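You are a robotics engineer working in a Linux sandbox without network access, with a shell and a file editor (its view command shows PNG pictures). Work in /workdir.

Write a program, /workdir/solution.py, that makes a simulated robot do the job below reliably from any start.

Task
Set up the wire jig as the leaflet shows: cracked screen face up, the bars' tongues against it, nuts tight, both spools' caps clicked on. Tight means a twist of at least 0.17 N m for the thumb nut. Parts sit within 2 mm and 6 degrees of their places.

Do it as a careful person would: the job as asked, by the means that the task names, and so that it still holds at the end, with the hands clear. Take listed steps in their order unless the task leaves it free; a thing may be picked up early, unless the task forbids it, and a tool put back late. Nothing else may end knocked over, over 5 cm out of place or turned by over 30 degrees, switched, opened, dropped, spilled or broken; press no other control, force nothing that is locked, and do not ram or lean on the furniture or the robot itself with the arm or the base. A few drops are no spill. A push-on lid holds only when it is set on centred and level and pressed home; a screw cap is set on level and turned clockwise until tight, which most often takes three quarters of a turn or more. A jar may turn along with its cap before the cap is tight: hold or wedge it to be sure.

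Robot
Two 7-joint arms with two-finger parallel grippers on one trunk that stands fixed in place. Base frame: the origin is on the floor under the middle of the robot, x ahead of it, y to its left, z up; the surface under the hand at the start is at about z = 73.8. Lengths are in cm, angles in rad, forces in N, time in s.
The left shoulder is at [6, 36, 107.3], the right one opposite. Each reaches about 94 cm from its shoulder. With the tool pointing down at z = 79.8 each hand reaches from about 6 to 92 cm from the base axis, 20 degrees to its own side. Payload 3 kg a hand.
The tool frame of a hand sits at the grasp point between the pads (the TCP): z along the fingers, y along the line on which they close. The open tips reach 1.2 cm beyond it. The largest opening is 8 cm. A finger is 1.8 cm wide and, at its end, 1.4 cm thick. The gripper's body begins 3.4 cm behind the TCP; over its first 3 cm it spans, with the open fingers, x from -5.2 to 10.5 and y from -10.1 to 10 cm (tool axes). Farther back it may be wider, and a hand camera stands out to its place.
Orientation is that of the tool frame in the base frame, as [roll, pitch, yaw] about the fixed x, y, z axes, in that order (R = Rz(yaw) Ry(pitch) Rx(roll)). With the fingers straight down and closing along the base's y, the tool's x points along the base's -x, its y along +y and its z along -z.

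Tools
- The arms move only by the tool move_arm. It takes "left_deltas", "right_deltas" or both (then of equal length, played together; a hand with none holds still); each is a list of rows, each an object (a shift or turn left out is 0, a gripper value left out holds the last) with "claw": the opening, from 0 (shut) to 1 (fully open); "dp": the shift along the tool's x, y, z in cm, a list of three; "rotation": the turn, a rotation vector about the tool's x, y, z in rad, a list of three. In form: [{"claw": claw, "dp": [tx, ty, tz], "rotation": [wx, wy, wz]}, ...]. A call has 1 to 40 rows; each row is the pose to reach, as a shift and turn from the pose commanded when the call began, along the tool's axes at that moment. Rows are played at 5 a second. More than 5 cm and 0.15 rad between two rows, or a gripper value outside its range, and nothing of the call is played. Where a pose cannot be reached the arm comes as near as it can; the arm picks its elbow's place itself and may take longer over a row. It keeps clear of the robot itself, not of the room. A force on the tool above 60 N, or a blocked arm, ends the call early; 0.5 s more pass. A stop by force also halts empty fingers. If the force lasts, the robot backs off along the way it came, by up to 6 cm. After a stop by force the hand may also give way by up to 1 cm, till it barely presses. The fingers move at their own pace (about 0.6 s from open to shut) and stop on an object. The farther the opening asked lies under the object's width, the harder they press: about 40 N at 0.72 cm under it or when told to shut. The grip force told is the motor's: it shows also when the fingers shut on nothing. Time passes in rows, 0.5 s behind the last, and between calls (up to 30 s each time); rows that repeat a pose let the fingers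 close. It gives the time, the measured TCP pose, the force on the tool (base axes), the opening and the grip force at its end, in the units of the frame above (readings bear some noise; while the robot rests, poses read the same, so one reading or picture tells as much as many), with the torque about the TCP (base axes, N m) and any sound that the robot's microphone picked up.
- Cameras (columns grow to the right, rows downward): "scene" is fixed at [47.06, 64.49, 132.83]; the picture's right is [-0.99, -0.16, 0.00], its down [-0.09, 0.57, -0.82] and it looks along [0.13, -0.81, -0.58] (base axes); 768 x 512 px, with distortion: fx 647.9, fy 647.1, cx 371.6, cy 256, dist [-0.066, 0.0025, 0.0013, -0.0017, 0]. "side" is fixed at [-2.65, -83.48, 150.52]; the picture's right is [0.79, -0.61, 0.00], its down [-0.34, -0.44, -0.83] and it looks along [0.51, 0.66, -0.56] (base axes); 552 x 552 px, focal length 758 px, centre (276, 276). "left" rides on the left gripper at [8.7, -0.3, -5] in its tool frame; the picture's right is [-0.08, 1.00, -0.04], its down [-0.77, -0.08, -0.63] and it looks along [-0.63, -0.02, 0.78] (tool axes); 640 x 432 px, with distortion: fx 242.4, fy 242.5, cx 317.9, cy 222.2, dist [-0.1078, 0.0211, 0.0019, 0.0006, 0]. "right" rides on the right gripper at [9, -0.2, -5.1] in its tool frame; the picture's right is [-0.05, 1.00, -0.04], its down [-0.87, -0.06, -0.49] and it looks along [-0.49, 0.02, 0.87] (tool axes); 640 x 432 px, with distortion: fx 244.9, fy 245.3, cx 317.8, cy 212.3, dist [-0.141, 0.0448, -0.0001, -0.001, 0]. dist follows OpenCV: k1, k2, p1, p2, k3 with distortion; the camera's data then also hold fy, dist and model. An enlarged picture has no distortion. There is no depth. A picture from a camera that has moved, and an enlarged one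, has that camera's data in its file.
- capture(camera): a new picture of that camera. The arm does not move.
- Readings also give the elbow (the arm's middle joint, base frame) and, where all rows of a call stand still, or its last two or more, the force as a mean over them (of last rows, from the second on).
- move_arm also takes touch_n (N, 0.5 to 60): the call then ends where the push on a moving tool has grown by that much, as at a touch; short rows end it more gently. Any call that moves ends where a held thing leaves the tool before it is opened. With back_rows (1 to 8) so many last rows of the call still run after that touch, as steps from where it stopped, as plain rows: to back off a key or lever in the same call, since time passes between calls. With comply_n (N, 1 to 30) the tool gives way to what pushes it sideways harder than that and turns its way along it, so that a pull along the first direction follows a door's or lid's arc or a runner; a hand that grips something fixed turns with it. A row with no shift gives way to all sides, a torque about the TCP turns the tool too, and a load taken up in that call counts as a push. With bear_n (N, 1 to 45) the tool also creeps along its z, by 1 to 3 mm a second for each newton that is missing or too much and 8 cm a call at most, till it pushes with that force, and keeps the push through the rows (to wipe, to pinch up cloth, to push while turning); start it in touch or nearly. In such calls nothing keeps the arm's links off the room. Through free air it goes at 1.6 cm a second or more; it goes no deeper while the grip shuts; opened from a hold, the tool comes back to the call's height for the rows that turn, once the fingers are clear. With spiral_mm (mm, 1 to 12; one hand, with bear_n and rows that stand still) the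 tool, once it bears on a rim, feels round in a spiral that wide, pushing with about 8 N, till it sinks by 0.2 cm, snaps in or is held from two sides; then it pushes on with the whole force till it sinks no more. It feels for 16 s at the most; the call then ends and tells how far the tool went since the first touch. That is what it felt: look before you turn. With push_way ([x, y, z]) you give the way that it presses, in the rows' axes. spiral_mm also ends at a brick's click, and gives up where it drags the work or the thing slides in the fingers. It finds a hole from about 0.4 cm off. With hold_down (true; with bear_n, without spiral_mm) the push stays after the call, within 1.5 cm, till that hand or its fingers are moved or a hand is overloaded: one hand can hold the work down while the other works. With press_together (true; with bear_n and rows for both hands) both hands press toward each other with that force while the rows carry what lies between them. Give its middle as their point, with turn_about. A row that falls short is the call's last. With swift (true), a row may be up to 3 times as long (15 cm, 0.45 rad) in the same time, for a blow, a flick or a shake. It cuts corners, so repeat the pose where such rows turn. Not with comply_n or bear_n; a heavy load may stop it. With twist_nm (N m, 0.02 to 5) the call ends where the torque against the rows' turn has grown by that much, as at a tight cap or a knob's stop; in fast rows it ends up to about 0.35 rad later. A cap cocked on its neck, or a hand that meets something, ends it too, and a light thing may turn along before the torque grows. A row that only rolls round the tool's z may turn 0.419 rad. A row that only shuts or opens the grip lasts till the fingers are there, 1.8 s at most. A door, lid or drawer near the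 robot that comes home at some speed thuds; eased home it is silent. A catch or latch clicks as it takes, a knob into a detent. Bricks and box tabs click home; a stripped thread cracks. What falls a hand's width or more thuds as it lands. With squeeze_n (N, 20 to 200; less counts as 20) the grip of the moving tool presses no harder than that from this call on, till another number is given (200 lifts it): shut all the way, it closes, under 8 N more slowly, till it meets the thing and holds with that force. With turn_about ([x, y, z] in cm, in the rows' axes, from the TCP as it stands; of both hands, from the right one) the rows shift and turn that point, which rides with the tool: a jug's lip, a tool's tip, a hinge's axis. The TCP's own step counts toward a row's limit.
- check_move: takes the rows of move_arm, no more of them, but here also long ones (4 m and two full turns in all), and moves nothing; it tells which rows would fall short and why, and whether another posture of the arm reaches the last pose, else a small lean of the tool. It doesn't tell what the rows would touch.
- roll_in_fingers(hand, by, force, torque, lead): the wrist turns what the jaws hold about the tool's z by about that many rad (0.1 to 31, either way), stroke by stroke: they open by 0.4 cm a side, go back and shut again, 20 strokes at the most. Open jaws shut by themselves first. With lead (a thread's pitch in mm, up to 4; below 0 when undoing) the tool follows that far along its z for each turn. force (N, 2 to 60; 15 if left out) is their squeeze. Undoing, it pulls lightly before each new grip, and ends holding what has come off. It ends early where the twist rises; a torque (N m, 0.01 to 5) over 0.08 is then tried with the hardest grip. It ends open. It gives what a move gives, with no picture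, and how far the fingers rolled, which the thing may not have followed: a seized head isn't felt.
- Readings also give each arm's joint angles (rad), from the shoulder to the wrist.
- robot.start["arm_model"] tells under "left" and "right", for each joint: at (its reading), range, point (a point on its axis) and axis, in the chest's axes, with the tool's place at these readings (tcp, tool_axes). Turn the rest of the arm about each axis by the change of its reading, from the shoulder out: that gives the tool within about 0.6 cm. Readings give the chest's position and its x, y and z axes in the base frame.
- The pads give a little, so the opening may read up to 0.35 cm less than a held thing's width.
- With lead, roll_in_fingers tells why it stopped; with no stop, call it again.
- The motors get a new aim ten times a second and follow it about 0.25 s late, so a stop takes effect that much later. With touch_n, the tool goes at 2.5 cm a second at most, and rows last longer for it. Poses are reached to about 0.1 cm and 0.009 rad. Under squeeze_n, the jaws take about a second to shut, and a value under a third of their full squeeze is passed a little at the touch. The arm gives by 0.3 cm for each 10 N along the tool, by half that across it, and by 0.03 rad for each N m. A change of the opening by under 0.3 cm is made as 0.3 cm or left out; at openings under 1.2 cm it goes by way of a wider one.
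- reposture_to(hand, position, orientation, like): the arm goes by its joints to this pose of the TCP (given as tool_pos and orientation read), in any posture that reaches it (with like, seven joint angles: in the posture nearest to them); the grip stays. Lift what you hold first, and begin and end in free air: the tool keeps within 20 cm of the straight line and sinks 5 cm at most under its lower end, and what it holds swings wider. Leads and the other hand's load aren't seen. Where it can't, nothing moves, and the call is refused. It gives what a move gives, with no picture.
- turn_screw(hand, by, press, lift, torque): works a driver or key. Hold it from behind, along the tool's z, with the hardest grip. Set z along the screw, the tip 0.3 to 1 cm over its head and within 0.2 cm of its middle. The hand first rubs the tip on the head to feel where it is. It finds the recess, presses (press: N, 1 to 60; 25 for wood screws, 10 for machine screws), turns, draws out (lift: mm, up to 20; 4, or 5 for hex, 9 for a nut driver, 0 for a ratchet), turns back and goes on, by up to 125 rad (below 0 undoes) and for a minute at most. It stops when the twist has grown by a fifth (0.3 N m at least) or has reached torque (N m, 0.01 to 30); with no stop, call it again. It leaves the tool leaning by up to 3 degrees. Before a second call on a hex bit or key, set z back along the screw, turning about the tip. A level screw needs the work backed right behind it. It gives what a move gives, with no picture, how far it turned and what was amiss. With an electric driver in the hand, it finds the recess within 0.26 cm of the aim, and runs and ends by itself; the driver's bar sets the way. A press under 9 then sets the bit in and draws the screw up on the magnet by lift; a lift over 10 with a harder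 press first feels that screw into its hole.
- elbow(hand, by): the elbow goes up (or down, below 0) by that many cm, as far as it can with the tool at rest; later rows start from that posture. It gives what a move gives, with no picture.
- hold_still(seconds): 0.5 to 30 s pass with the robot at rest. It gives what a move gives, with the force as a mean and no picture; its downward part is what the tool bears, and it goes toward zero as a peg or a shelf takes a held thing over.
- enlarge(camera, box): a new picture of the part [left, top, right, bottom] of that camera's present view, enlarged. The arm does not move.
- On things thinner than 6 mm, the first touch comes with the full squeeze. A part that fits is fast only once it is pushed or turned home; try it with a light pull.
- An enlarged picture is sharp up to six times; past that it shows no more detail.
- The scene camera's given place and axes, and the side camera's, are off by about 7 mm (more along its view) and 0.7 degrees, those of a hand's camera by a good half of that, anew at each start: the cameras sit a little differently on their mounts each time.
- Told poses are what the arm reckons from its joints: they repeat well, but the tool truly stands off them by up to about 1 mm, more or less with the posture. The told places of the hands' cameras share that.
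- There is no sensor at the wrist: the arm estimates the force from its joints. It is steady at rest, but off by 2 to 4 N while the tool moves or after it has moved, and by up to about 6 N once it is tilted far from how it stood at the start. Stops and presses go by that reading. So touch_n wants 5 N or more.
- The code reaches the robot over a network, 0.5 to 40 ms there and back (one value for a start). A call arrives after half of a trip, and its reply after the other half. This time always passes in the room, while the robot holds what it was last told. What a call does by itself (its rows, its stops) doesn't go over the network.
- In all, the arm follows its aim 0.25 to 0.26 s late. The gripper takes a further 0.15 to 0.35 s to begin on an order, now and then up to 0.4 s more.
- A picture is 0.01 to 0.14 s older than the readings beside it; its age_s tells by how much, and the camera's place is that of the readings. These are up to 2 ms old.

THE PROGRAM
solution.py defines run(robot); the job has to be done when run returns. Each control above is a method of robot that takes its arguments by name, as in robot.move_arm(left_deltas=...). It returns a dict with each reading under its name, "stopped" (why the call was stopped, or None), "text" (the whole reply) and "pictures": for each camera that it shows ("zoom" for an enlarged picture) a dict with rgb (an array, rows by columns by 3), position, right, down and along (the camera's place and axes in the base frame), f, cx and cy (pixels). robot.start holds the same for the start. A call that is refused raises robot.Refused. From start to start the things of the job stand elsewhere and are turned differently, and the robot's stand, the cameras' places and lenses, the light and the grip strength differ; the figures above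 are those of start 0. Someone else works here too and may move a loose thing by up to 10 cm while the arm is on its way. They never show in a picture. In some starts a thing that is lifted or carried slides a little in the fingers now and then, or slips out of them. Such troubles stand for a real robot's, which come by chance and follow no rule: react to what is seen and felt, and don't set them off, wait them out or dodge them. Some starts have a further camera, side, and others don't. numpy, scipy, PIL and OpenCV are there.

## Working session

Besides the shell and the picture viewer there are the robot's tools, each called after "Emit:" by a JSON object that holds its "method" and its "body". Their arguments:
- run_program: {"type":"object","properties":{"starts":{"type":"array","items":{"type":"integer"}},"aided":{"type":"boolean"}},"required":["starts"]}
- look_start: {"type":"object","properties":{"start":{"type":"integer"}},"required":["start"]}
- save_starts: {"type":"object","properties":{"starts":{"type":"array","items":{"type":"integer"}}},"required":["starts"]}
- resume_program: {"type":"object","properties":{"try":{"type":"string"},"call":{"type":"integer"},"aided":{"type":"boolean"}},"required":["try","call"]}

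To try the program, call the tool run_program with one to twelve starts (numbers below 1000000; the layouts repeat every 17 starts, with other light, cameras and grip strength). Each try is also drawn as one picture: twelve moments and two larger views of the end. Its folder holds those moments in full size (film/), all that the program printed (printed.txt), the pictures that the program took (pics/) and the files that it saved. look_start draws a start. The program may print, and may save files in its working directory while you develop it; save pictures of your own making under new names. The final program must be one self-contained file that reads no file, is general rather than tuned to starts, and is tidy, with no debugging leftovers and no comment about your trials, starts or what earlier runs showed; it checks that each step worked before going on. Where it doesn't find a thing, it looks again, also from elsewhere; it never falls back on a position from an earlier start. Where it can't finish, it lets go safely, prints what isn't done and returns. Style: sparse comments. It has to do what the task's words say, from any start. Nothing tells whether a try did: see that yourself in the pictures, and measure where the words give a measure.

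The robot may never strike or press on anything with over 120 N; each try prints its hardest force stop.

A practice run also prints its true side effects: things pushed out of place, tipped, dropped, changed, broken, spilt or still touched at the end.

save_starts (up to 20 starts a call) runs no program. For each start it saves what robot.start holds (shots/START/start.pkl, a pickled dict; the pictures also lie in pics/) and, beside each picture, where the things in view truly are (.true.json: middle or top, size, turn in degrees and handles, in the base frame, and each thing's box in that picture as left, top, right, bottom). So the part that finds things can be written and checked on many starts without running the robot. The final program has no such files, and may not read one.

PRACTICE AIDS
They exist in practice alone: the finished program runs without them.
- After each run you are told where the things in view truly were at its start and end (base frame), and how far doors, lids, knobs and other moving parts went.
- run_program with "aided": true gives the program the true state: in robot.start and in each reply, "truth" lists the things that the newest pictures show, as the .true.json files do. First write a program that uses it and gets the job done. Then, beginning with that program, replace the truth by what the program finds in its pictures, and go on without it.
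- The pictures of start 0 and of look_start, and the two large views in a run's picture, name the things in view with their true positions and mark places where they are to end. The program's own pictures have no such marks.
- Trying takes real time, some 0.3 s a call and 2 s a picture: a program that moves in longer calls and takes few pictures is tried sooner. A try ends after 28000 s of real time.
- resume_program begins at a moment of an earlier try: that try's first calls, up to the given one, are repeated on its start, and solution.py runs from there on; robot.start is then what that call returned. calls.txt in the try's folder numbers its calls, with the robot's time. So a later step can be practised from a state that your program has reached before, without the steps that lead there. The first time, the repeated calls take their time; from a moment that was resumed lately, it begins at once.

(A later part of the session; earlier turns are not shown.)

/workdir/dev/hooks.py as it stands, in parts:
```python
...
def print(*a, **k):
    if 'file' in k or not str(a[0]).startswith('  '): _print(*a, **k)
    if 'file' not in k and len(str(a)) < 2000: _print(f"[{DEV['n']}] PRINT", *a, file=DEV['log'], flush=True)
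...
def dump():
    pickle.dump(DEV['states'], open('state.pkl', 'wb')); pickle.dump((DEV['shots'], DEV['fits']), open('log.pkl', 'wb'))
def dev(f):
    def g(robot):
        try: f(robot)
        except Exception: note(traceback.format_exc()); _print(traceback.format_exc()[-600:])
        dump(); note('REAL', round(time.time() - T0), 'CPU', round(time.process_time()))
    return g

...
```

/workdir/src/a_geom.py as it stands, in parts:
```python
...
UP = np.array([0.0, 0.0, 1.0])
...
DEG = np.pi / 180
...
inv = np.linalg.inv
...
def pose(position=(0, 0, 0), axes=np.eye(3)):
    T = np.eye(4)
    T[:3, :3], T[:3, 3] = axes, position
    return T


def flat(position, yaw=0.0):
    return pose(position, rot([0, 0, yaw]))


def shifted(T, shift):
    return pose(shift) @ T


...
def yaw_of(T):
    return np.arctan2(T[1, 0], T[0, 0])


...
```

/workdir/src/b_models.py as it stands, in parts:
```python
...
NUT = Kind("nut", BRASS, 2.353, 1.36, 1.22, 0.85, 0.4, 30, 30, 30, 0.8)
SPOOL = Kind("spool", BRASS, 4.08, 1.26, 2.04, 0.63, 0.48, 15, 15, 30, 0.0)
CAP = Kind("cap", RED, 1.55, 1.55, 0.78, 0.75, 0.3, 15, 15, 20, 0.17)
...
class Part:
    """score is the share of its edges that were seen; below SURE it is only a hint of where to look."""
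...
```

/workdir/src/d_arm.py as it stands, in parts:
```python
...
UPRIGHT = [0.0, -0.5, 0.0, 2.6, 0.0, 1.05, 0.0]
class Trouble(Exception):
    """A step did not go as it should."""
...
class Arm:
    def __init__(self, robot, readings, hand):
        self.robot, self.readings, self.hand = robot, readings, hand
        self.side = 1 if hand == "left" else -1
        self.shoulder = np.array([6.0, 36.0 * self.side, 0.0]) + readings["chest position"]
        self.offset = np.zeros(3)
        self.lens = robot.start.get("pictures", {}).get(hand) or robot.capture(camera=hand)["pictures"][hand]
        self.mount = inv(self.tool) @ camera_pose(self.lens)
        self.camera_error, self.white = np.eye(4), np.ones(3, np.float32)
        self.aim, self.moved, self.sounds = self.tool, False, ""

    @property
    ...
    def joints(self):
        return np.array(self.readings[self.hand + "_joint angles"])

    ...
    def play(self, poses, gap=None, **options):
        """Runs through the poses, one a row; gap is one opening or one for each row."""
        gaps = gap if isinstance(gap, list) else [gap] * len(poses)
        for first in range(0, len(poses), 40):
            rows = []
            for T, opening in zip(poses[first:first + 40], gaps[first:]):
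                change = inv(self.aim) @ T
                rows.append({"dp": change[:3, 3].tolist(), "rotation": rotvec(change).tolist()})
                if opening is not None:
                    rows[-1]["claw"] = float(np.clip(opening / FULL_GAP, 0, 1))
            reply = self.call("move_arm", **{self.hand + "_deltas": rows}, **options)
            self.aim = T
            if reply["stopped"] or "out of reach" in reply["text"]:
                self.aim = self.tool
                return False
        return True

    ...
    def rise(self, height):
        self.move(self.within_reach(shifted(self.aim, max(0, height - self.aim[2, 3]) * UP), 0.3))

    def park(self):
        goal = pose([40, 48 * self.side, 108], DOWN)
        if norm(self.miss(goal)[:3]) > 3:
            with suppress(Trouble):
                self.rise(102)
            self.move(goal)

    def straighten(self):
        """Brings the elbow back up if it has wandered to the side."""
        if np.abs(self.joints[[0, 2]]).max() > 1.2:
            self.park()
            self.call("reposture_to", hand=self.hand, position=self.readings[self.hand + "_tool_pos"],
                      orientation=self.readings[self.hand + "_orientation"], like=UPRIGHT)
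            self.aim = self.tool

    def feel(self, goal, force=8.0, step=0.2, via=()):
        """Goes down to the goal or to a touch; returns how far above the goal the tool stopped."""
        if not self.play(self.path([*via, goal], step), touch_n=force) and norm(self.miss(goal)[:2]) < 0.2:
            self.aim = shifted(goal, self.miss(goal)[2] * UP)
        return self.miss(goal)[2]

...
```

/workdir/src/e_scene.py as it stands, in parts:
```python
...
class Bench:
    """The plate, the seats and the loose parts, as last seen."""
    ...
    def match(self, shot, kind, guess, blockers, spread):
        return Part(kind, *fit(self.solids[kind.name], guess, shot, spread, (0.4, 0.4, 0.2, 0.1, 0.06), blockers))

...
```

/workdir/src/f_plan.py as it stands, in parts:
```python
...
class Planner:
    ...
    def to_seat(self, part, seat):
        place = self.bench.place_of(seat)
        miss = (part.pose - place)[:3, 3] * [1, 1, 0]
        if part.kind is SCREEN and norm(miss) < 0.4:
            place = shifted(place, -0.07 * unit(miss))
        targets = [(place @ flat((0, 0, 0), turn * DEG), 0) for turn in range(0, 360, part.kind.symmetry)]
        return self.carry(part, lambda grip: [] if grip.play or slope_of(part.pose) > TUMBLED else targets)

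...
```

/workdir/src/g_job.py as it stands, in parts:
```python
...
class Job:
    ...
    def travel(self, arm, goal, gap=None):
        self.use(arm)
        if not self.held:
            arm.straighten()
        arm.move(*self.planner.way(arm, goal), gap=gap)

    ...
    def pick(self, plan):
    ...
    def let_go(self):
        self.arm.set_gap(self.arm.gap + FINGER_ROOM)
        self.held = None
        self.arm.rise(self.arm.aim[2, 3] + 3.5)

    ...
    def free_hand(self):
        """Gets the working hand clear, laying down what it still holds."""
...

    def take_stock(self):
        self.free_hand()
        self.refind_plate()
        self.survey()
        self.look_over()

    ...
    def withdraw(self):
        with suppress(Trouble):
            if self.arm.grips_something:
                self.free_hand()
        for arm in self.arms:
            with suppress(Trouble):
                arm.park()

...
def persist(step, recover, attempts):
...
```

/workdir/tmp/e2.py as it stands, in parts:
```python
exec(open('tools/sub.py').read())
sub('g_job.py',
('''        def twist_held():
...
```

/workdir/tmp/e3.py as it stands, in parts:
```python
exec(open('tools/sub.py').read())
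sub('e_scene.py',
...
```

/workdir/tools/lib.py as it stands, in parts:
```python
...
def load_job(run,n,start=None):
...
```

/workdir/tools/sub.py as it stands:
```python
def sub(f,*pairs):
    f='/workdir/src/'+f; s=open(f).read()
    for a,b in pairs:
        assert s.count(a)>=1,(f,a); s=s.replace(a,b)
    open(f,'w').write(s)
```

View /workdir/runs/038_start927483/film.png

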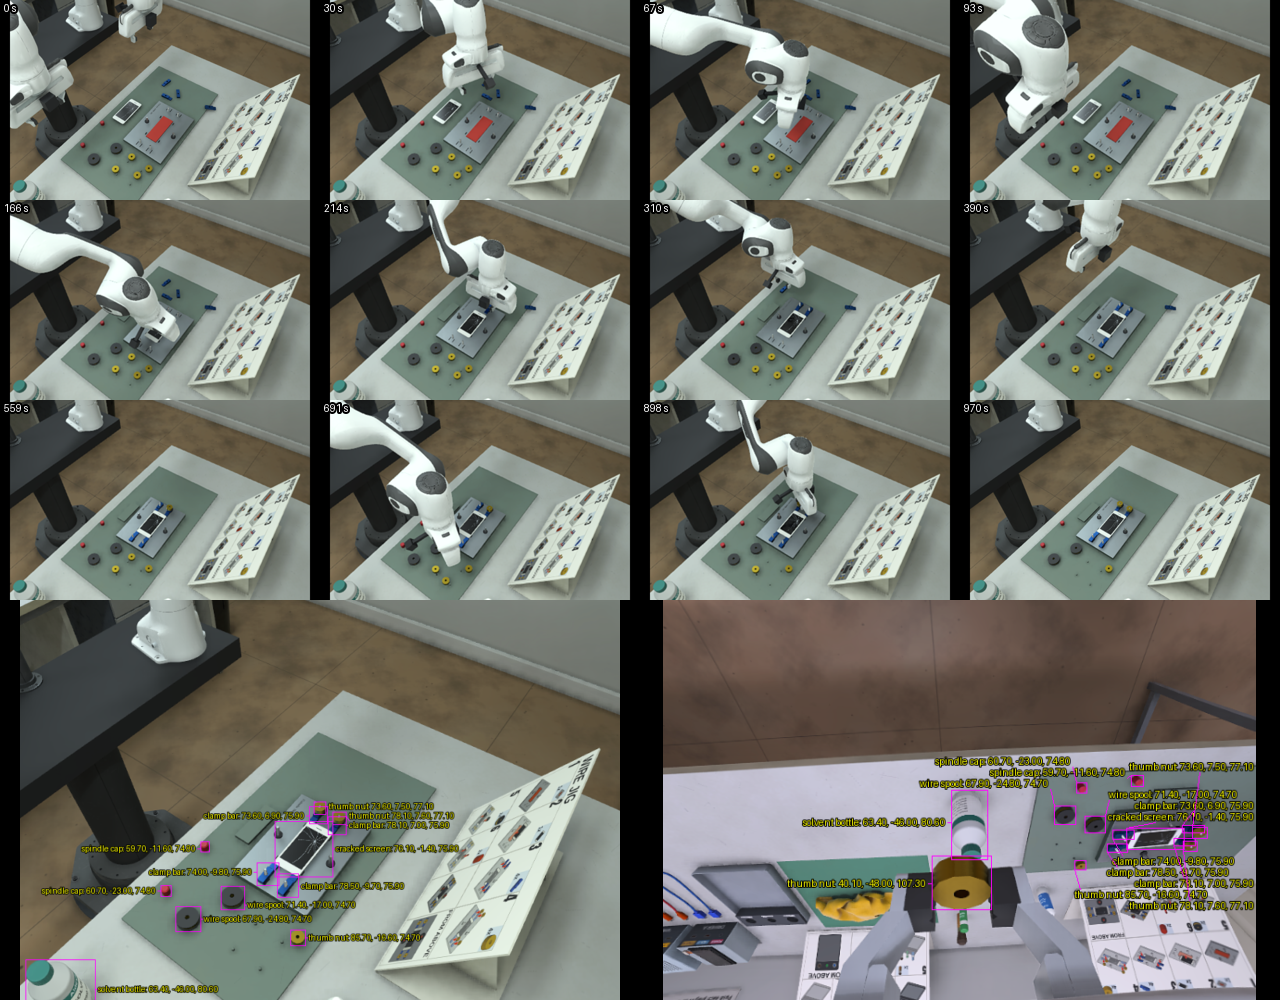

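```bash
cd /workdir; awk 'NR>1{printf "%s:%.1f%s ", $1, $2-p, substr($4,1,1)} {p=$2}' runs/038_start927483/calls.txt | tail -c 900; echo; ls runs/038_start927483/pics | tail -40 | grep png; python - <<'E'
import glob,json,cv2,numpy as np
fs=sorted(glob.glob('runs/038_start927483/pics/*.json'))[-16:]
ims=[]
for f in fs:
    d=json.load(open(f)); print(f[-13:],np.round(d['position'],1),np.round(d['along'],2),np.round(d['right'],2))
    im=cv2.resize(cv2.imread(f[:-4]+'png'),(400,272),interpolation=cv2.INTER_AREA); cv2.putText(im,f[-13:-10],(5,20),0,.7,(0,0,255),2); ims.append(im)
cv2.imwrite('tmp/a.png',np.vstack([np.hstack(ims[i:i+4]) for i in range(0,16,4)]))
E
```

```text
398:2.1m 399:1.5m 400:2.3m 401:1.3m 402:4.4m 403:1.5m 404:2.9m 405:1.3m 406:3.6m 407:1.7m 408:3.1m 409:1.5m 410:4.3m 411:1.8m 412:3.2m 413:1.6m 414:3.5m 415:1.5m 416:3.1m 417:1.5m 418:1.9m 419:1.1m 420:0.9m 421:1.5m 422:1.2m 423:1.7m 424:1.9m 425:2.3m 426:3.9m 427:1.9m 428:2.9m 429:1.3m 430:4.3m 431:1.8m 432:3.1m 433:1.5m 434:3.5m 435:1.8m 436:3.1m 437:1.5m 438:3.1m 439:1.7m 440:3.2m 441:1.5m 442:2.6m 443:1.6m 444:1.3m 445:1.3m 446:1.2m 447:2.0m 448:2.1m 449:1.3m 450:1.0m 451:1.3m 452:1.0m 453:1.3m 454:1.1m 455:2.1m 456:1.0m 457:1.5m 458:2.3m 459:1.7m 460:1.5m 461:1.0h 462:0.0e 463:3.2m 464:3.5m 465:5.0m 466:1.1h 467:0.0e 468:4.3m 469:1.8m 470:1.5m 471:1.9m 472:1.5h 473:0.9m 474:1.8m 475:1.5h 476:0.7m 477:1.0m 478:1.5h 479:0.7m 480:1.0m 481:1.5h 482:0.7m 483:1.0m 484:1.5h 485:0.7m 486:1.0m 487:1.5h 488:0.7m 489:1.0m 490:1.5h 491:0.7m 492:1.0m 493:1.5h 494:0.7m 495:1.0m 496:1.5m 497:3.5m 
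383_zoom.png
386_zoom.png
387_zoom.png
390_zoom.png
391_zoom.png
396_zoom.png
397_zoom.png
400_zoom.png
403_zoom.png
407_zoom.png
410_zoom.png
415_zoom.png
418_zoom.png
421_zoom.png
427_zoom.png
431_zoom.png
438_zoom.png
443_zoom.png
511_zoom.png
516_zoom.png
391_zoom.json [ 59.    2.4 110.3] [ 0.36  0.   -0.93] [0.08 1.   0.03]
396_zoom.json [ 60.   24.8 110. ] [ 0.39 -0.05 -0.92] [ 0.06  1.   -0.03]
397_zoom.json [ 60.   24.8 110. ] [ 0.39 -0.05 -0.92] [ 0.06  1.   -0.03]
400_zoom.json [69.2 15.4 87.1] [ 0.26 -0.56 -0.79] [ 0.89  0.45 -0.02]
403_zoom.json [76.2 16.1 87.1] [-0.21 -0.58 -0.79] [ 0.95 -0.31 -0.02]
407_zoom.json [71.6  6.5 83.3] [ 0.32 -0.64 -0.7 ] [ 0.89  0.45 -0.01]
410_zoom.json [73.9 16.4 86.5] [-0.05 -0.61 -0.79] [ 1.   -0.05 -0.02]
415_zoom.json [ 74.2 -18.7  86.7] [ 0.29  0.51 -0.81] [-0.84  0.55  0.05]
418_zoom.json [ 76.9 -19.5  86.8] [-0.16  0.57 -0.81] [-0.98 -0.21  0.04]
421_zoom.json [ 74.8 -31.5  83.1] [ 0.51  0.48 -0.72] [-0.64  0.77  0.06]
427_zoom.json [65.1  2.  84.5] [ 0.59  0.37 -0.72] [-0.48  0.88  0.05]
431_zoom.json [64.9  2.1 83.9] [ 0.59  0.36 -0.72] [-0.47  0.88  0.05]
438_zoom.json [65.   2.  86.1] [ 0.59  0.36 -0.72] [-0.47  0.88  0.05]
443_zoom.json [76.  16.1 87.2] [-0.2  -0.58 -0.79] [ 0.95 -0.31 -0.02]
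511_zoom.json [65.2  4.4 86.4] [ 0.59  0.18 -0.79] [-0.32  0.95 -0.02]
516_zoom.json [ 72.4 -31.6  84.5] [ 0.28  0.52 -0.81] [-0.85  0.53  0.05]
```

View /workdir/tmp/a.png

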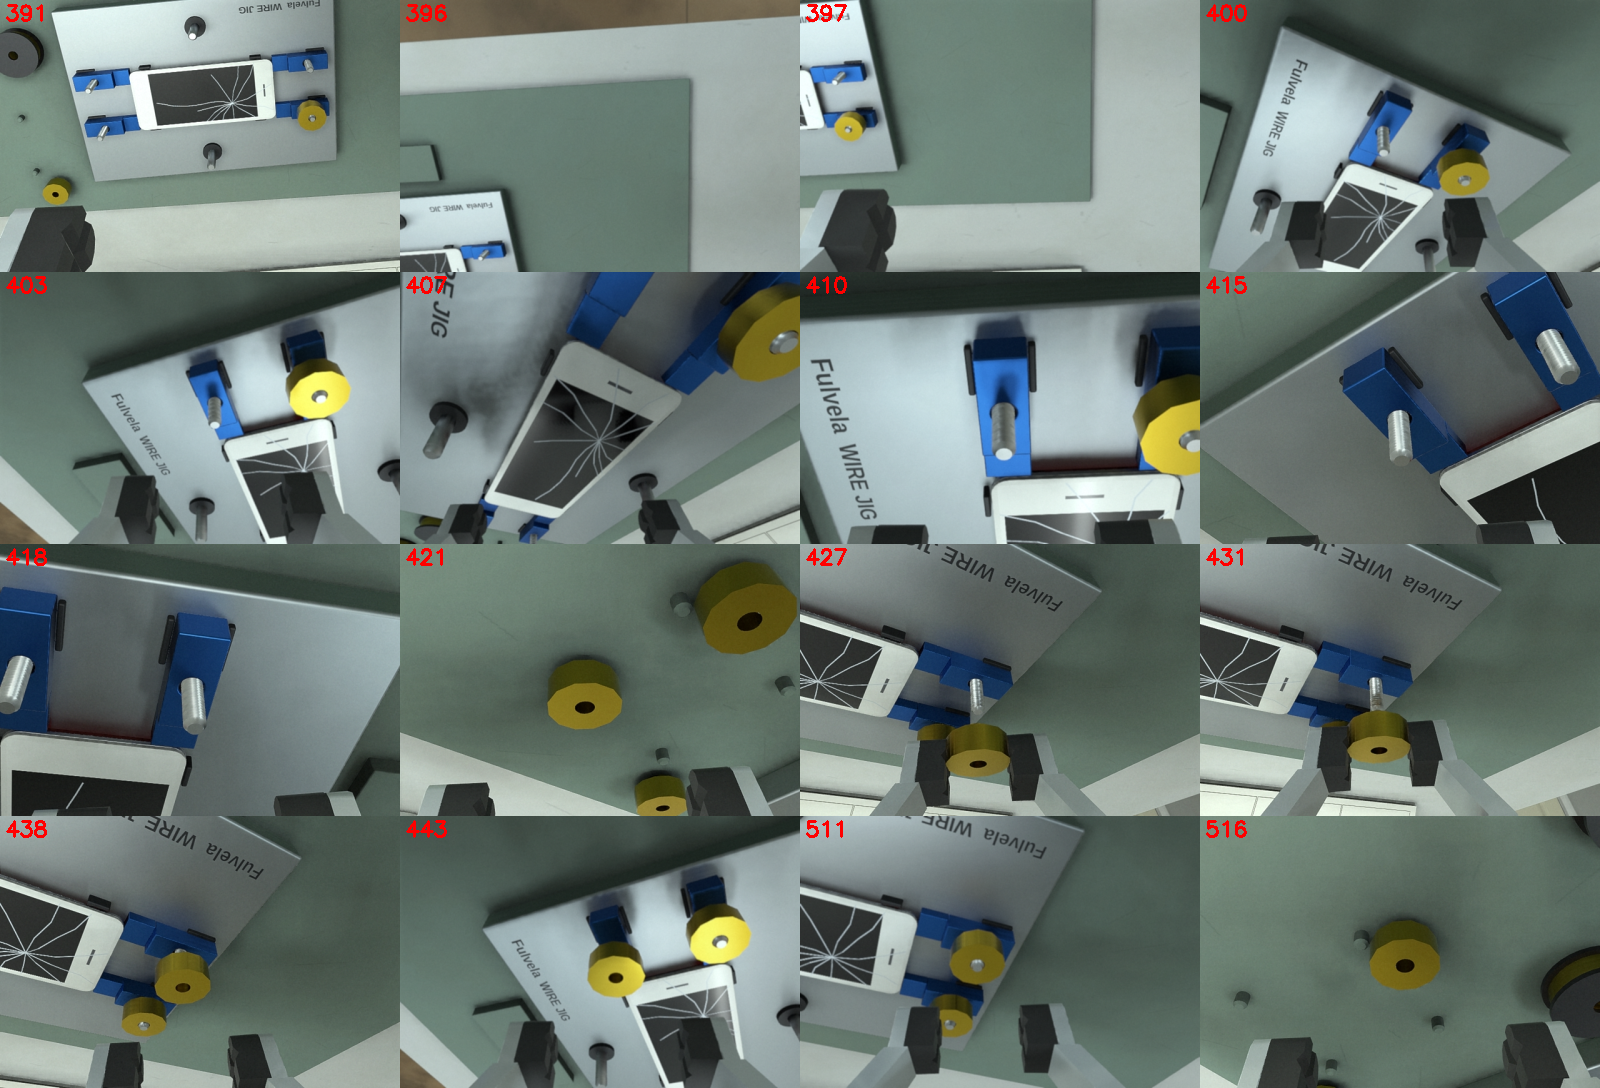

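```bash
cd /workdir; cat > solution.py <<'E'
import pickle
def run(robot):
    s=robot.start
    print(s["text"])
    pickle.dump({k:v for k,v in s.items() if k!="pictures"},open("start.pkl","wb"))
    for name,row in (("up",{"dp":[0,0,-5]}),("roll+",{"rotation":[0,0,0.6]}),("roll-",{"rotation":[0,0,-0.6]}),("x+",{"dp":[10,0,0]}),("x-",{"dp":[-10,0,0]}),("y+",{"dp":[0,10,0]}),("y-",{"dp":[0,-10,0]})):
        print(name,robot.check_move(right_deltas=[row])["text"][:400])
E
```

```text
(no output)
```

Emit:
{"method": "resume_program", "body": {"try": "038_start927483", "call": 471}}

```text
start 927483: the program ran to its end; ended at 939 s after 7 calls; force stops 0; side effects: wj nut3 is still touched; picture: runs/039_start927483/film.png
truly, at the start (base frame, cm): cracked screen middle [63.9, -1.5, 74.9], turned 0.0 degrees; clamp bar middle [90.3, 19.8, 74.4], turned -147.0 degrees; clamp bar middle [75.3, 18.8, 74.5], turned -54.0 degrees; clamp bar middle [72.5, 14.3, 74.5], turned -178.0 degrees; clamp bar middle [67.7, 21.2, 74.5], turned 80.0 degrees; wire spool middle [71.4, -17.0, 74.7], turned 75.0 degrees; wire spool middle [67.9, -24.7, 74.7], turned -161.0 degrees; thumb nut middle [85.7, -16.6, 74.7], turned -4.0 degrees; thumb nut middle [84.0, -20.8, 74.7], turned 24.0 degrees; thumb nut middle [78.2, -16.5, 74.7], turned 117.0 degrees; thumb nut middle [76.7, -23.3, 74.7], turned -133.0 degrees; spindle cap middle [59.7, -11.6, 74.8], turned -43.0 degrees; spindle cap middle [60.6, -23.0, 74.8], turned 94.0 degrees; solvent bottle middle [63.4, -46.0, 80.6], turned 143.0 degrees; jig board middle [73.6, -1.3, 74.1], turned -90.0 degrees; wire jig plate middle [79.7, -1.4, 76.0], turned -90.0 degrees
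truly, at the end (base frame, cm): cracked screen middle [76.1, -1.4, 75.9], turned 1.0 degrees; clamp bar middle [74.0, -9.8, 75.9], turned -88.0 degrees; clamp bar middle [78.5, -9.7, 75.9], turned -89.0 degrees; clamp bar middle [73.6, 6.9, 75.9], turned 91.0 degrees; clamp bar middle [78.1, 7.0, 75.9], turned 91.0 degrees; wire spool middle [71.4, -17.0, 74.7], turned 75.0 degrees; wire spool middle [67.9, -24.8, 74.7], turned -161.0 degrees; thumb nut middle [85.7, -16.6, 74.7], turned -4.0 degrees; thumb nut middle [78.1, 7.6, 77.1], turned 93.0 degrees; thumb nut middle [73.6, 7.5, 77.1], turned 108.0 degrees; thumb nut middle [78.5, -10.6, 80.4], turned -106.0 degrees; spindle cap middle [59.7, -11.6, 74.8], turned -43.0 degrees; spindle cap middle [60.7, -23.0, 74.8], turned 94.0 degrees; wire jig plate middle [76.0, -1.4, 76.0], turned -89.0 degrees; jig board middle [73.7, -1.4, 74.1], turned -90.0 degrees; spray bottle middle [98.3, -24.4, 78.6], turned -28.0 degrees
clock: 938.7
left_tool_pos: [39.97, 47.84, 108.02]
left_orientation: [3.138, 0.002, 3.141]
left_ft_force: [1.3, -1.4, 1.8]
left_torque: [0.2, 0.15, 0.09]
left_finger_gap: 2.92
left_gripper_force: 0.0
left_joint angles: [0.077, -0.642, -0.372, 2.615, -0.244, 1.145, -0.124]
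left_elbow: [-6.5, 40.0, 137.19]
right_tool_pos: [78.52, -10.75, 81.58]
right_orientation: [-3.14, 0.003, -1.566]
right_ft_force: [-1.2, 0.3, 2.0]
right_torque: [0.15, -0.17, 0.32]
right_finger_gap: 2.26
right_gripper_force: 28.3
right_joint angles: [2.854, -1.616, -1.635, 1.042, -1.576, 1.489, -0.82]
right_elbow: [38.61, -37.11, 105.3]
right hand out of reach, approached as far as the arm can: row 6 (row 6: joint 1 at its end (1 is at the shoulder); short by 0.3 cm and 0.017 rad)
right joints allow a turn about the tool's z of: [2.793, -2.793]
chest position: [-0.01, -0.0, 107.28]
chest axes: [[1.0, -0.0001, 0.0001], [0.0001, 1.0, 0.0], [-0.0001, 0.0, 1.0]]
up every row is in reach
roll+ every row is in reach
roll- every row is in reach
x+ every row is in reach
x- right hand would fall short: row 1 (row 1: joint 1 at its end (1 is at the shoulder); short by 9.9 cm and 0.0 rad; another posture of the arm reaches the last pose)
y+ every row is in reach
y- right hand would fall short: row 1 (row 1: joint 1 at its end (1 is at the shoulder); short by 9.9 cm and 0.0 rad; no clear posture reaches the last pose from here)
```

```bash
cd /workdir; cp old/clean_v7.py solution.py; ls -d runs/039*
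```

```text
runs/039_start927483
```

```bash
cd /workdir; grep -n " J " dev/*.py src/x* 2>/dev/null | head -3; python - <<'E'
import glob,re,pickle,numpy as np
m=pickle.load(open('shots/0/start.pkl','rb'))['arm_model']
for h in ('left','right'):
    js=m[h]['joints'] if 'joints' in m[h] else m[h]
    print(h,[j['range'] for j in js] if isinstance(js,list) else js.keys())
n=0;ev=[];tot=0
for f in sorted(glob.glob('runs/0[23]*/dev.txt')):
    if f[5:8] not in ('029','030','031','035','037'): continue
    n+=1; last={}; cur={}
    for l in open(f):
        m=re.match(r'\[(\d+)\] (\S+) ([LR])(\d*).* t [\d.]+ \[([^\]]*)\].* J (\S+) (\S+) (\S+) (\S+)',l)
        if not m: continue
        J=np.array(m.groups()[5:],float); h=m[3]; rec=(m[1],m[2],m[4],m[5],J)
        if h in last and last[h][1] in('park/move','travel/straighten') and m[2]=='travel/move': tot+=1
        fl=J[1]<0 and abs(J[0])>1.2
        if fl and h not in cur: cur[h]=[f[5:-8],h,last[h],rec,abs(J[0])]; ev.append(cur[h])
        if fl: cur[h][4]=max(cur[h][4],abs(J[0]))
        if not fl: cur.pop(h,None)
        if J[1]>0 and abs(J[0])>2: print('big',f,l[:150])
        last[h]=rec
print(n,'runs',tot,'departures',len(ev),'flips')
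for e in ev: print(e[0],e[1],e[2][1],e[2][3],e[2][4],'->',*e[3],'max',e[4])
E
```

```text
left dict_keys(['at', 'range', 'point', 'axis', 'slides', 'tcp', 'tool_axes'])
right dict_keys(['at', 'range', 'point', 'axis', 'slides', 'tcp', 'tool_axes'])
big runs/029_start5/dev.txt [211] park/move L14 t 424.0 [39.88, 47.9, 108.07] F [2.6, -0.8, 0.2] T -0.12 g 2.21 0.1 J -2.5 0.9 2.3 0.2 

big runs/030_start1705/dev.txt [183] park/move L18 t 360.1 [39.89, 47.98, 108.07] F [1.9, -0.4, -0.7] T 0.04 g 2.2 0.0 J -2.3 1.1 2.2 0.4 

big runs/031_start3401/dev.txt [428] park/move R17 t 730.5 [40.04, -48.03, 107.88] F [1.5, -0.3, 0.5] T -0.03 g 3.17 0.1 J 2.1 0.7 -2.5 -0.7 

big runs/035_start5105/dev.txt [183] park/move L18 t 355.2 [40.04, 47.86, 108.14] F [1.1, -1.8, -0.1] T -0.04 g 2.19 0.0 J -2.3 1.1 2.2 0.4 

big runs/035_start5107/dev.txt [207] rise/move R4 t 458.7 [50.83, -32.56, 101.96] F [0.4, -0.8, 1.2] T -0.06 g 7.97 0.0 J 2.1 0.5 -2.0 0.7 

big runs/035_start5107/dev.txt [208] park/move R8 t 460.8 [39.98, -47.97, 107.95] F [0.1, 0.1, 1.4] T -0.12 g 7.97 0.1 J 2.2 0.7 -2.6 -0.7 

big runs/035_start5114/dev.txt [230] park/move L21 t 474.4 [39.86, 47.9, 108.01] F [0.5, -1.2, 0.2] T -0.11 g 2.21 0.1 J 2.1 0.8 -2.5 -0.7 

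49 runs 488 departures 4 flips
029_start16 L park/move 39.91, 47.96, 108.0 [ 0.6 -0.9 -0.8  0.2] -> 407 travel/move 29 64.64, 17.98, 80.0 [ 2.5 -1.3 -2.  -2.1] max 2.9
030_start1714 R park/move 40.17, -47.82, 108.14 [ 0.7 -1.  -0.9  0.3] -> 403 travel/move 17 73.52, -10.27, 81.8 [ 2.8 -1.2 -2.2  1.3] max 2.8
037_start170005 L park/move 40.05, 48.03, 107.95 [-1.  -0.7  0.6 -0.7] -> 206 travel/move 20 75.6, 5.42, 79.29 [-2.2 -1.3  2.3  0.6] max 2.2
037_start170005 L park/move 40.37, 48.0, 108.08 [-0.9 -0.7  0.5 -0.6] -> 641 travel/move 24 35.4, -34.31, 79.81 [-1.6 -1.2  2.5 -0.9] max 1.7
```

```bash
cd /workdir; python - <<'E'
import glob,re,pickle,numpy as np
np.set_printoptions(suppress=True,linewidth=200)
print(pickle.load(open('shots/0/start.pkl','rb'))['arm_model']['right']['range'])
D=[];S=0
for f in sorted(glob.glob('runs/0[23]*/dev.txt')):
    if f[5:8] not in ('029','030','031','035','037'): continue
    last={}
    for l in open(f):
        m=re.match(r'\[(\d+)\] (\S+) ([LR])(\d*).* t [\d.]+ \[([^\]]*)\].* J (\S+) (\S+) (\S+) (\S+)',l)
        if not m: continue
        J=np.array(m.groups()[5:],float); h=m[3]; rec=(m[1],m[2],m[4],m[5],J)
        S+=m[2]=='travel/straighten'
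        if h in last and last[h][1] in('park/move','travel/straighten') and m[2]=='travel/move': D.append([*last[h][4][:3],*J[:3]])
        last[h]=rec
        if 'out of reach' in l: print(f[5:-8],l[:230].strip())
D=np.array(D); w=np.abs(D[:,[0,2]]).max(1); print('straightened',S)
for lo,hi in ((0,.25),(.25,.45),(.45,.65),(.65,.85),(.85,1.3)):
    k=(w>=lo)&(w<hi); print(lo,hi,k.sum(),'end max|j0,j2|',np.percentile(np.abs(D[k][:,[3,5]]).max(1),[50,90,99,100]))
E
```

```text
[[-2.86234, 2.86234], [-1.72788, 1.72788], [-2.86234, 2.86234], [0.10472, 3.03687], [-2.86234, 2.86234], [-0.57596, 3.12414], [-3.64774, 2.07694]]
straightened 8
0 0.25 172 end max|j0,j2| [0.3 0.5 0.6 0.7]
0.25 0.45 201 end max|j0,j2| [0.3 0.7 0.8 0.9]
0.45 0.65 74 end max|j0,j2| [0.5  0.77 1.   1.  ]
0.65 0.85 34 end max|j0,j2| [0.7   1.04  2.104 2.5  ]
0.85 1.3 7 end max|j0,j2| [1.2   2.62  2.782 2.8  ]
```

```bash
cd /workdir; python - <<'E'
exec(open('tools/sub.py').read())
sub('d_arm.py',('''        self.aim, self.moved, self.sounds = self.tool, False, ""
''','''        self.aim, self.moved, self.cramped, self.sounds = self.tool, False, False, ""
'''),
('''            self.aim = T
            if reply["stopped"] or "out of reach" in reply["text"]:
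''','''            self.aim, short = T, "out of reach" in reply["text"]
            self.cramped |= short
            if reply["stopped"] or short:
'''),
('''        """Brings the elbow back up if it has wandered to the side."""
        if np.abs(self.joints[[0, 2]]).max() > 1.2:
            self.park()
''','''        """Brings the elbow back up before the shoulder flips over, as it readily does when it leans back."""
        if self.cramped or np.abs(self.joints[[0, 2]]).max() > (0.55 if self.joints[1] < 0 else 1.2):
            with suppress(Trouble):
                self.park()
            self.cramped = False
            self.rise(102)
'''))
sub('g_job.py',('''        if not self.held:
            arm.straighten()
''','''        if arm.cramped or not self.held:
            arm.straighten()
'''),
('''    def take_stock(self):
''','''    def set_down_here(self):
        arm = self.arm
        arm.feel(shifted(arm.aim, (self.bench.mat - arm.aim)[2, 3] * UP), 8, 0.4)
        self.let_go()

    def take_stock(self):
'''),
('''                self.free_hand()
        for arm in self.arms:
''','''                persist(self.free_hand, self.set_down_here, 2)
        for arm in self.arms:
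'''))
E
grep -n -A14 "def park" src/d_arm.py | head -30; ls dev; cat tools/build.sh; sed -n 1,100p src/y* src/z* 2>/dev/null | cut -c1-220 | tail -45
```

```text
155:    def park(self):
156-        goal = pose([40, 48 * self.side, 108], DOWN)
157-        if norm(self.miss(goal)[:3]) > 3:
158-            with suppress(Trouble):
159-                self.rise(102)
160-            self.move(goal)
161-
162-    def straighten(self):
163-        """Brings the elbow back up before the shoulder flips over, as it readily does when it leans back."""
164-        if self.cramped or np.abs(self.joints[[0, 2]]).max() > (0.55 if self.joints[1] < 0 else 1.2):
165-            with suppress(Trouble):
166-                self.park()
167-            self.cramped = False
168-            self.rise(102)
169-            self.call("reposture_to", hand=self.hand, position=self.readings[self.hand + "_tool_pos"],
full.py
hooks.py
r1.py
r2.py
r3.py
r4.py
r5.py
x1.py
x2.py
x3.py
x4.py
x5.py
x6.py
#!/bin/bash
cd /workdir
if [ -z "$1" ]; then cat src/[a-w]_*.py > solution.py; else cat src/[a-w]_*.py dev/hooks.py "$@" > solution.py; fi
python -m py_compile solution.py && echo built $(wc -l < solution.py)
```

```bash
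cd /workdir; python - <<'E'
exec(open('tools/sub.py').read())
sub('d_arm.py',('''            self.cramped = False
            self.rise(102)
''','''            self.rise(102)
'''),('''like=UPRIGHT)
            self.aim = self.tool
''','''like=UPRIGHT)
            self.aim, self.cramped = self.tool, False
'''))
E
sed -n 155,175p src/d_arm.py; tail -30 dev/hooks.py | cut -c1-200; python - <<'E'
exec(open('/workdir/tools/lib.py').read())
j=load_job('035_start5114',300); b=j.bench; print(b.scale,b.plate[:3,3],yaw_of(b.plate),b.mat[:3,3],yaw_of(b.mat))
E
```

```text
    def park(self):
        goal = pose([40, 48 * self.side, 108], DOWN)
        if norm(self.miss(goal)[:3]) > 3:
            with suppress(Trouble):
                self.rise(102)
            self.move(goal)

    def straighten(self):
        """Brings the elbow back up before the shoulder flips over, as it readily does when it leans back."""
        if self.cramped or np.abs(self.joints[[0, 2]]).max() > (0.55 if self.joints[1] < 0 else 1.2):
            with suppress(Trouble):
                self.park()
            self.rise(102)
            self.call("reposture_to", hand=self.hand, position=self.readings[self.hand + "_tool_pos"],
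                      orientation=self.readings[self.hand + "_orientation"], like=UPRIGHT)
            self.aim, self.cramped = self.tool, False

    def feel(self, goal, force=8.0, step=0.2, via=()):
        """Goes down to the goal or to a touch; returns how far above the goal the tool stopped."""
        if not self.play(self.path([*via, goal], step), touch_n=force) and norm(self.miss(goal)[:2]) < 0.2:
            self.aim = shifted(goal, self.miss(goal)[2] * UP)
    pickle.dump(DEV['states'], open('state.pkl', 'wb')); pickle.dump((DEV['shots'], DEV['fits']), open('log.pkl', 'wb'))
def dev(f):
    def g(robot):
        try: f(robot)
        except Exception: note(traceback.format_exc()); _print(traceback.format_exc()[-600:])
        dump(); note('REAL', round(time.time() - T0), 'CPU', round(time.process_time()))
    return g

_pick = Job.pick
def pick(self, plan):
    note('PLAN', plan.part.kind.name, round(plan.cost, 1), plan.arm.hand, 'pitch', round(np.arctan2(plan.grip.pose[2, 0], -plan.grip.pose[2, 2]) / DEG), 'slopes', round(slope_of(plan.part.pose) / DEG)
Job.pick = pick
_survey = Job.survey
def survey(self):
    _survey(self); note('SURVEY', round(self.bench.scale, 4), len(self.bench.loose), *[f"{p.kind.name}{p.pose[:3, 3].round(1).tolist()}{p.score:.2f}" for p in sorted(self.bench.loose, key=lambda p: p.
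Job.survey = survey

_vp = Job.view_part
def view_part(self, part, doubt):
    g = part.pose; r = _vp(self, part, doubt); DEV['fits'].append((DEV['n'], [part.kind.name], g, part.pose, part.score, self.bench.scale))
    note('   part', part.kind.name, f'{part.score:.2f}', part.pose[:3, 3], 'd', (part.pose - g)[:3, 3], 'r', (rotvec(part.pose @ inv(g)) / DEG).round(1), 'slope', round(slope_of(part.pose) / DEG), dou
Job.view_part = view_part
_ms = Bench.measure_seated
def measure_seated(self, shot, seat):
    p = _ms(self, shot, seat); DEV['fits'].append((DEV['n'], [p.kind.name], p.pose, p.pose, p.score, self.scale))
    off = inv(self.place_of(seat)) @ p.pose; note('   sits', seat.label, round(p.score, 2), off[:3, 3], (rotvec(off) / DEG).round(1)); return p
Bench.measure_seated = measure_seated
_cal = calibrate
def calibrate(*a):
    r = _cal(*a); note('   cal', r[0][:3, 3], (rotvec(r[0]) / DEG).round(2), r[1][:3, 3], round(yaw_of(r[1]) / DEG, 2), round(r[2], 4), len(a[0])); return r
1.0070617765939733 [75.921 -1.424 75.361] -1.585986209867767 [79.714 -1.443 73.95 ] -1.5812896568645871
```

```bash
cd /workdir; cat > dev/r6.py <<'E'
def run(robot):
    job = Job(robot)
    b = job.bench = Bench(flat([79.714, -1.443, 75.34], -1.5813), 1.007)
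    b.plate = flat([76.0, -1.4, 75.34], -89 * DEG)
    job.planner = Planner(b, job.arms)
    for s in b.seats[:7]: s.filled = s.done = True
    b.loose = [Part(k, flat([x, y, 73.95])) for k, x, y in ((SPOOL, 71.4, -17), (SPOOL, 67.9, -24.8), (NUT, 85.7, -16.6), (CAP, 59.7, -11.6), (CAP, 60.7, -23))]
    arm = job.arm = job.arms[1]
    job.held = Part(NUT, inv(arm.tool) @ flat([78.5, -10.7, 79.72]))
    arm.cramped = True
    job.free_hand()
    print("after free_hand", arm.joints, arm.gap, b.loose[-1].pose[:3, 3])
    plan = job.planner.to_seat(b.loose[-1], b.seats[7])
    job.travel(plan.arm, shifted(plan.part.pose @ plan.grip.pose, 3.5 * UP), 5)
    job.pick(plan)
    job.arm.rise(84)
    def fail(target): raise Trouble("forced")
    job.lay_down = fail
    job.withdraw()
    print("after withdraw", job.arm.gap)
run = dev(run)
E
tools/build.sh dev/r6.py
```

```text
built 1711
```

Emit:
{"method": "resume_program", "body": {"try": "038_start927483", "call": 471}}

```text
start 927483: the program ran to its end; ended at 984 s after 27 calls; force stops 0; side effects: none; picture: runs/040_start927483/film.png
truly, at the start (base frame, cm): cracked screen middle [63.9, -1.5, 74.9], turned 0.0 degrees; clamp bar middle [90.3, 19.8, 74.4], turned -147.0 degrees; clamp bar middle [75.3, 18.8, 74.5], turned -54.0 degrees; clamp bar middle [72.5, 14.3, 74.5], turned -178.0 degrees; clamp bar middle [67.7, 21.2, 74.5], turned 80.0 degrees; wire spool middle [71.4, -17.0, 74.7], turned 75.0 degrees; wire spool middle [67.9, -24.7, 74.7], turned -161.0 degrees; thumb nut middle [85.7, -16.6, 74.7], turned -4.0 degrees; thumb nut middle [84.0, -20.8, 74.7], turned 24.0 degrees; thumb nut middle [78.2, -16.5, 74.7], turned 117.0 degrees; thumb nut middle [76.7, -23.3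, 74.7], turned -133.0 degrees; spindle cap middle [59.7, -11.6, 74.8], turned -43.0 degrees; spindle cap middle [60.6, -23.0, 74.8], turned 94.0 degrees; solvent bottle middle [63.4, -46.0, 80.6], turned 143.0 degrees; jig board middle [73.6, -1.3, 74.1], turned -90.0 degrees; wire jig plate middle [79.7, -1.4, 76.0], turned -90.0 degrees
truly, at the end (base frame, cm): cracked screen middle [76.1, -1.4, 75.9], turned 1.0 degrees; clamp bar middle [74.0, -9.8, 75.9], turned -88.0 degrees; clamp bar middle [78.5, -9.7, 75.9], turned -89.0 degrees; clamp bar middle [73.6, 6.9, 75.9], turned 91.0 degrees; clamp bar middle [78.1, 7.0, 75.9], turned 91.0 degrees; wire spool middle [71.4, -17.0, 74.7], turned 75.0 degrees; wire spool middle [67.9, -24.8, 74.7], turned -161.0 degrees; thumb nut middle [85.7, -16.6, 74.7], turned -4.0 degrees; thumb nut middle [78.1, 7.6, 77.1], turned 93.0 degrees; thumb nut middle [73.6, 7.5, 77.1], turned 108.0 degrees; thumb nut middle [61.7, 7.6, 74.7], turned -108.0 degrees; spindle cap middle [59.7, -11.6, 74.8], turned -43.0 degrees; spindle cap middle [60.7, -23.0, 74.8], turned 94.0 degrees; solvent bottle middle [63.4, -46.0, 80.6], turned 143.0 degrees
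after free_hand [ 0.483  0.873  0.218  1.503 -0.23   0.792 -0.785] 3.16 [61.683  7.81  73.951]
Trouble: forced
after withdraw 4.06
```

```bash
cd /workdir; tools/build.sh; python tools/lint.py; cut -c1-170 runs/040*/dev.txt
```

```text
built 1596
[4] rise/move R1 t 941.0 [78.52, -10.68, 81.67] F [-1.4, -0.2, -1.7] T 0.04 g 2.26 28.3 J 2.9 -1.6 -1.6 -0.8 
[5] rise/move R6 t 942.4 [78.53, -10.69, 92.94] F [-1.2, 2.2, -0.8] T 0.11 g 2.26 28.3 J 2.9 -1.4 -1.6 -0.8 
[6] park/move R14 t 945.7 [40.08, -48.05, 108.19] F [0.6, 2.2, 0.5] T 0.26 g 2.26 28.7 J 1.1 -1.4 -1.0 0.6 
[7] rise/move R1 t 946.4 [40.04, -48.02, 108.21] F [0.0, 3.1, -0.3] T 0.24 g 2.26 28.9 J 1.1 -1.4 -1.0 0.6 
[8] travel/straighten Rposition=[ 40.04 -48.02 108.21] orientation=[-3.14 -0.   -3.14] like=[ 0.   -0.5   0.    2.6   0.    1.05  0.  ] t 949.1 [40.02, -48.04, 108.24] F 
[9] travel/move R19 t 953.4 [61.87, 7.84, 77.97] F [-1.4, -0.1, -0.4] T 0.06 g 2.26 28.5 J 0.5 0.9 0.2 -0.8 
[10] lay_down/feel R8 touch_n=6 t 955.7 [61.82, 7.64, 75.95] F [-0.6, -0.5, 1.2] T 0.27 g 2.22 27.7 J 0.5 0.9 0.2 -0.8 stopped in row 8 (right hand): touch
[11] let_go/set_gap R2 t 957.0 [61.82, 7.64, 75.95] F [-0.5, -0.4, 1.0] T 0.27 g 3.16 0.1 J 0.5 0.9 0.2 -0.8 
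[12] rise/move R1 t 957.8 [61.83, 7.63, 79.39] F [-1.3, 0.6, -0.9] T 0.08 g 3.16 0.1 J 0.5 0.9 0.2 -0.8 
[12] PRINT after free_hand [ 0.483  0.873  0.218  1.503 -0.23   0.792 -0.785] 3.16 [61.683  7.81  73.951]
[13] travel/move R3 t 960.1 [61.77, 7.76, 79.22] F [-1.4, -0.9, 1.0] T 0.17 g 5.03 0.0 J 0.5 0.9 0.2 -0.8 
[13] PLAN nut 0.2 right pitch 0 slopes 0 0 w 2.4 at [61.683  7.81  73.951] to [ 78.404 -10.354  76.297]
[14] straddle/move R1 t 961.3 [61.67, 7.75, 77.61] F [-0.7, 1.4, 2.1] T 0.07 g 3.28 0.0 J 0.5 0.9 0.2 -0.8 
[15] <genexpr>/feel R5 touch_n=8 t 962.8 [61.72, 7.81, 75.63] F [-0.9, -1.5, 2.4] T 0.17 g 3.28 0.0 J 0.5 0.9 0.2 -0.8 
[16] pick/set_gap R2 squeeze_n=30 t 964.5 [61.75, 7.8, 75.65] F [0.2, -0.6, 2.3] T 0.18 g 2.26 26.1 J 0.5 0.9 0.2 -0.8 
[17] rise/move R3 t 965.7 [61.7, 7.77, 83.95] F [0.9, -0.1, -0.5] T 0.11 g 2.26 26.5 J 0.5 0.8 0.2 -0.8 
[19] rise/move R1 t 967.9 [61.73, 7.79, 83.99] F [0.4, 0.0, -0.2] T 0.09 g 2.26 26.4 J 0.5 0.8 0.2 -0.8 
[19] PRINT Trouble: forced
[20] set_down_here/feel R26 touch_n=8 t 973.3 [61.75, 7.77, 75.63] F [-1.5, -0.8, 1.6] T 0.21 g 2.26 26.1 J 0.5 1.0 0.2 -0.8 stopped in row 24 (right hand): touch
[21] let_go/set_gap R2 t 974.4 [61.74, 7.77, 75.62] F [-1.6, -0.6, 1.5] T 0.2 g 3.16 0.1 J 0.5 1.0 0.2 -0.8 
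[22] rise/move R1 t 975.9 [61.73, 7.8, 79.13] F [-0.9, 0.4, 1.9] T 0.17 g 3.16 0.1 J 0.5 0.9 0.2 -0.8 
[24] let_go/set_gap R2 t 978.5 [61.73, 7.8, 79.02] F [-1.3, 0.4, 2.1] T 0.27 g 4.06 0.1 J 0.5 0.9 0.2 -0.8 
[25] rise/move R1 t 979.2 [61.65, 7.87, 82.5] F [-0.6, -0.2, -0.8] T 0.17 g 4.06 0.1 J 0.5 0.8 0.2 -0.8 
[26] rise/move R5 t 980.7 [61.69, 7.84, 102.0] F [-0.8, 0.2, 0.9] T 0.19 g 4.06 0.1 J 0.4 0.6 0.3 -0.8 
[27] park/move R16 t 984.4 [39.88, -47.91, 108.2] F [0.6, 1.4, 0.3] T 0.09 g 4.06 0.0 J -0.2 -0.6 -0.1 -0.3 
[27] PRINT after withdraw 4.06
[27] REAL 44 CPU 2
```

```bash
cd /workdir; cp solution.py old/clean_v8.py; tools/build.sh dev/full.py; df -h /workdir | tail -1
```

```text
built 1691
/dev/vda        252G   14G   68G  17% /
```

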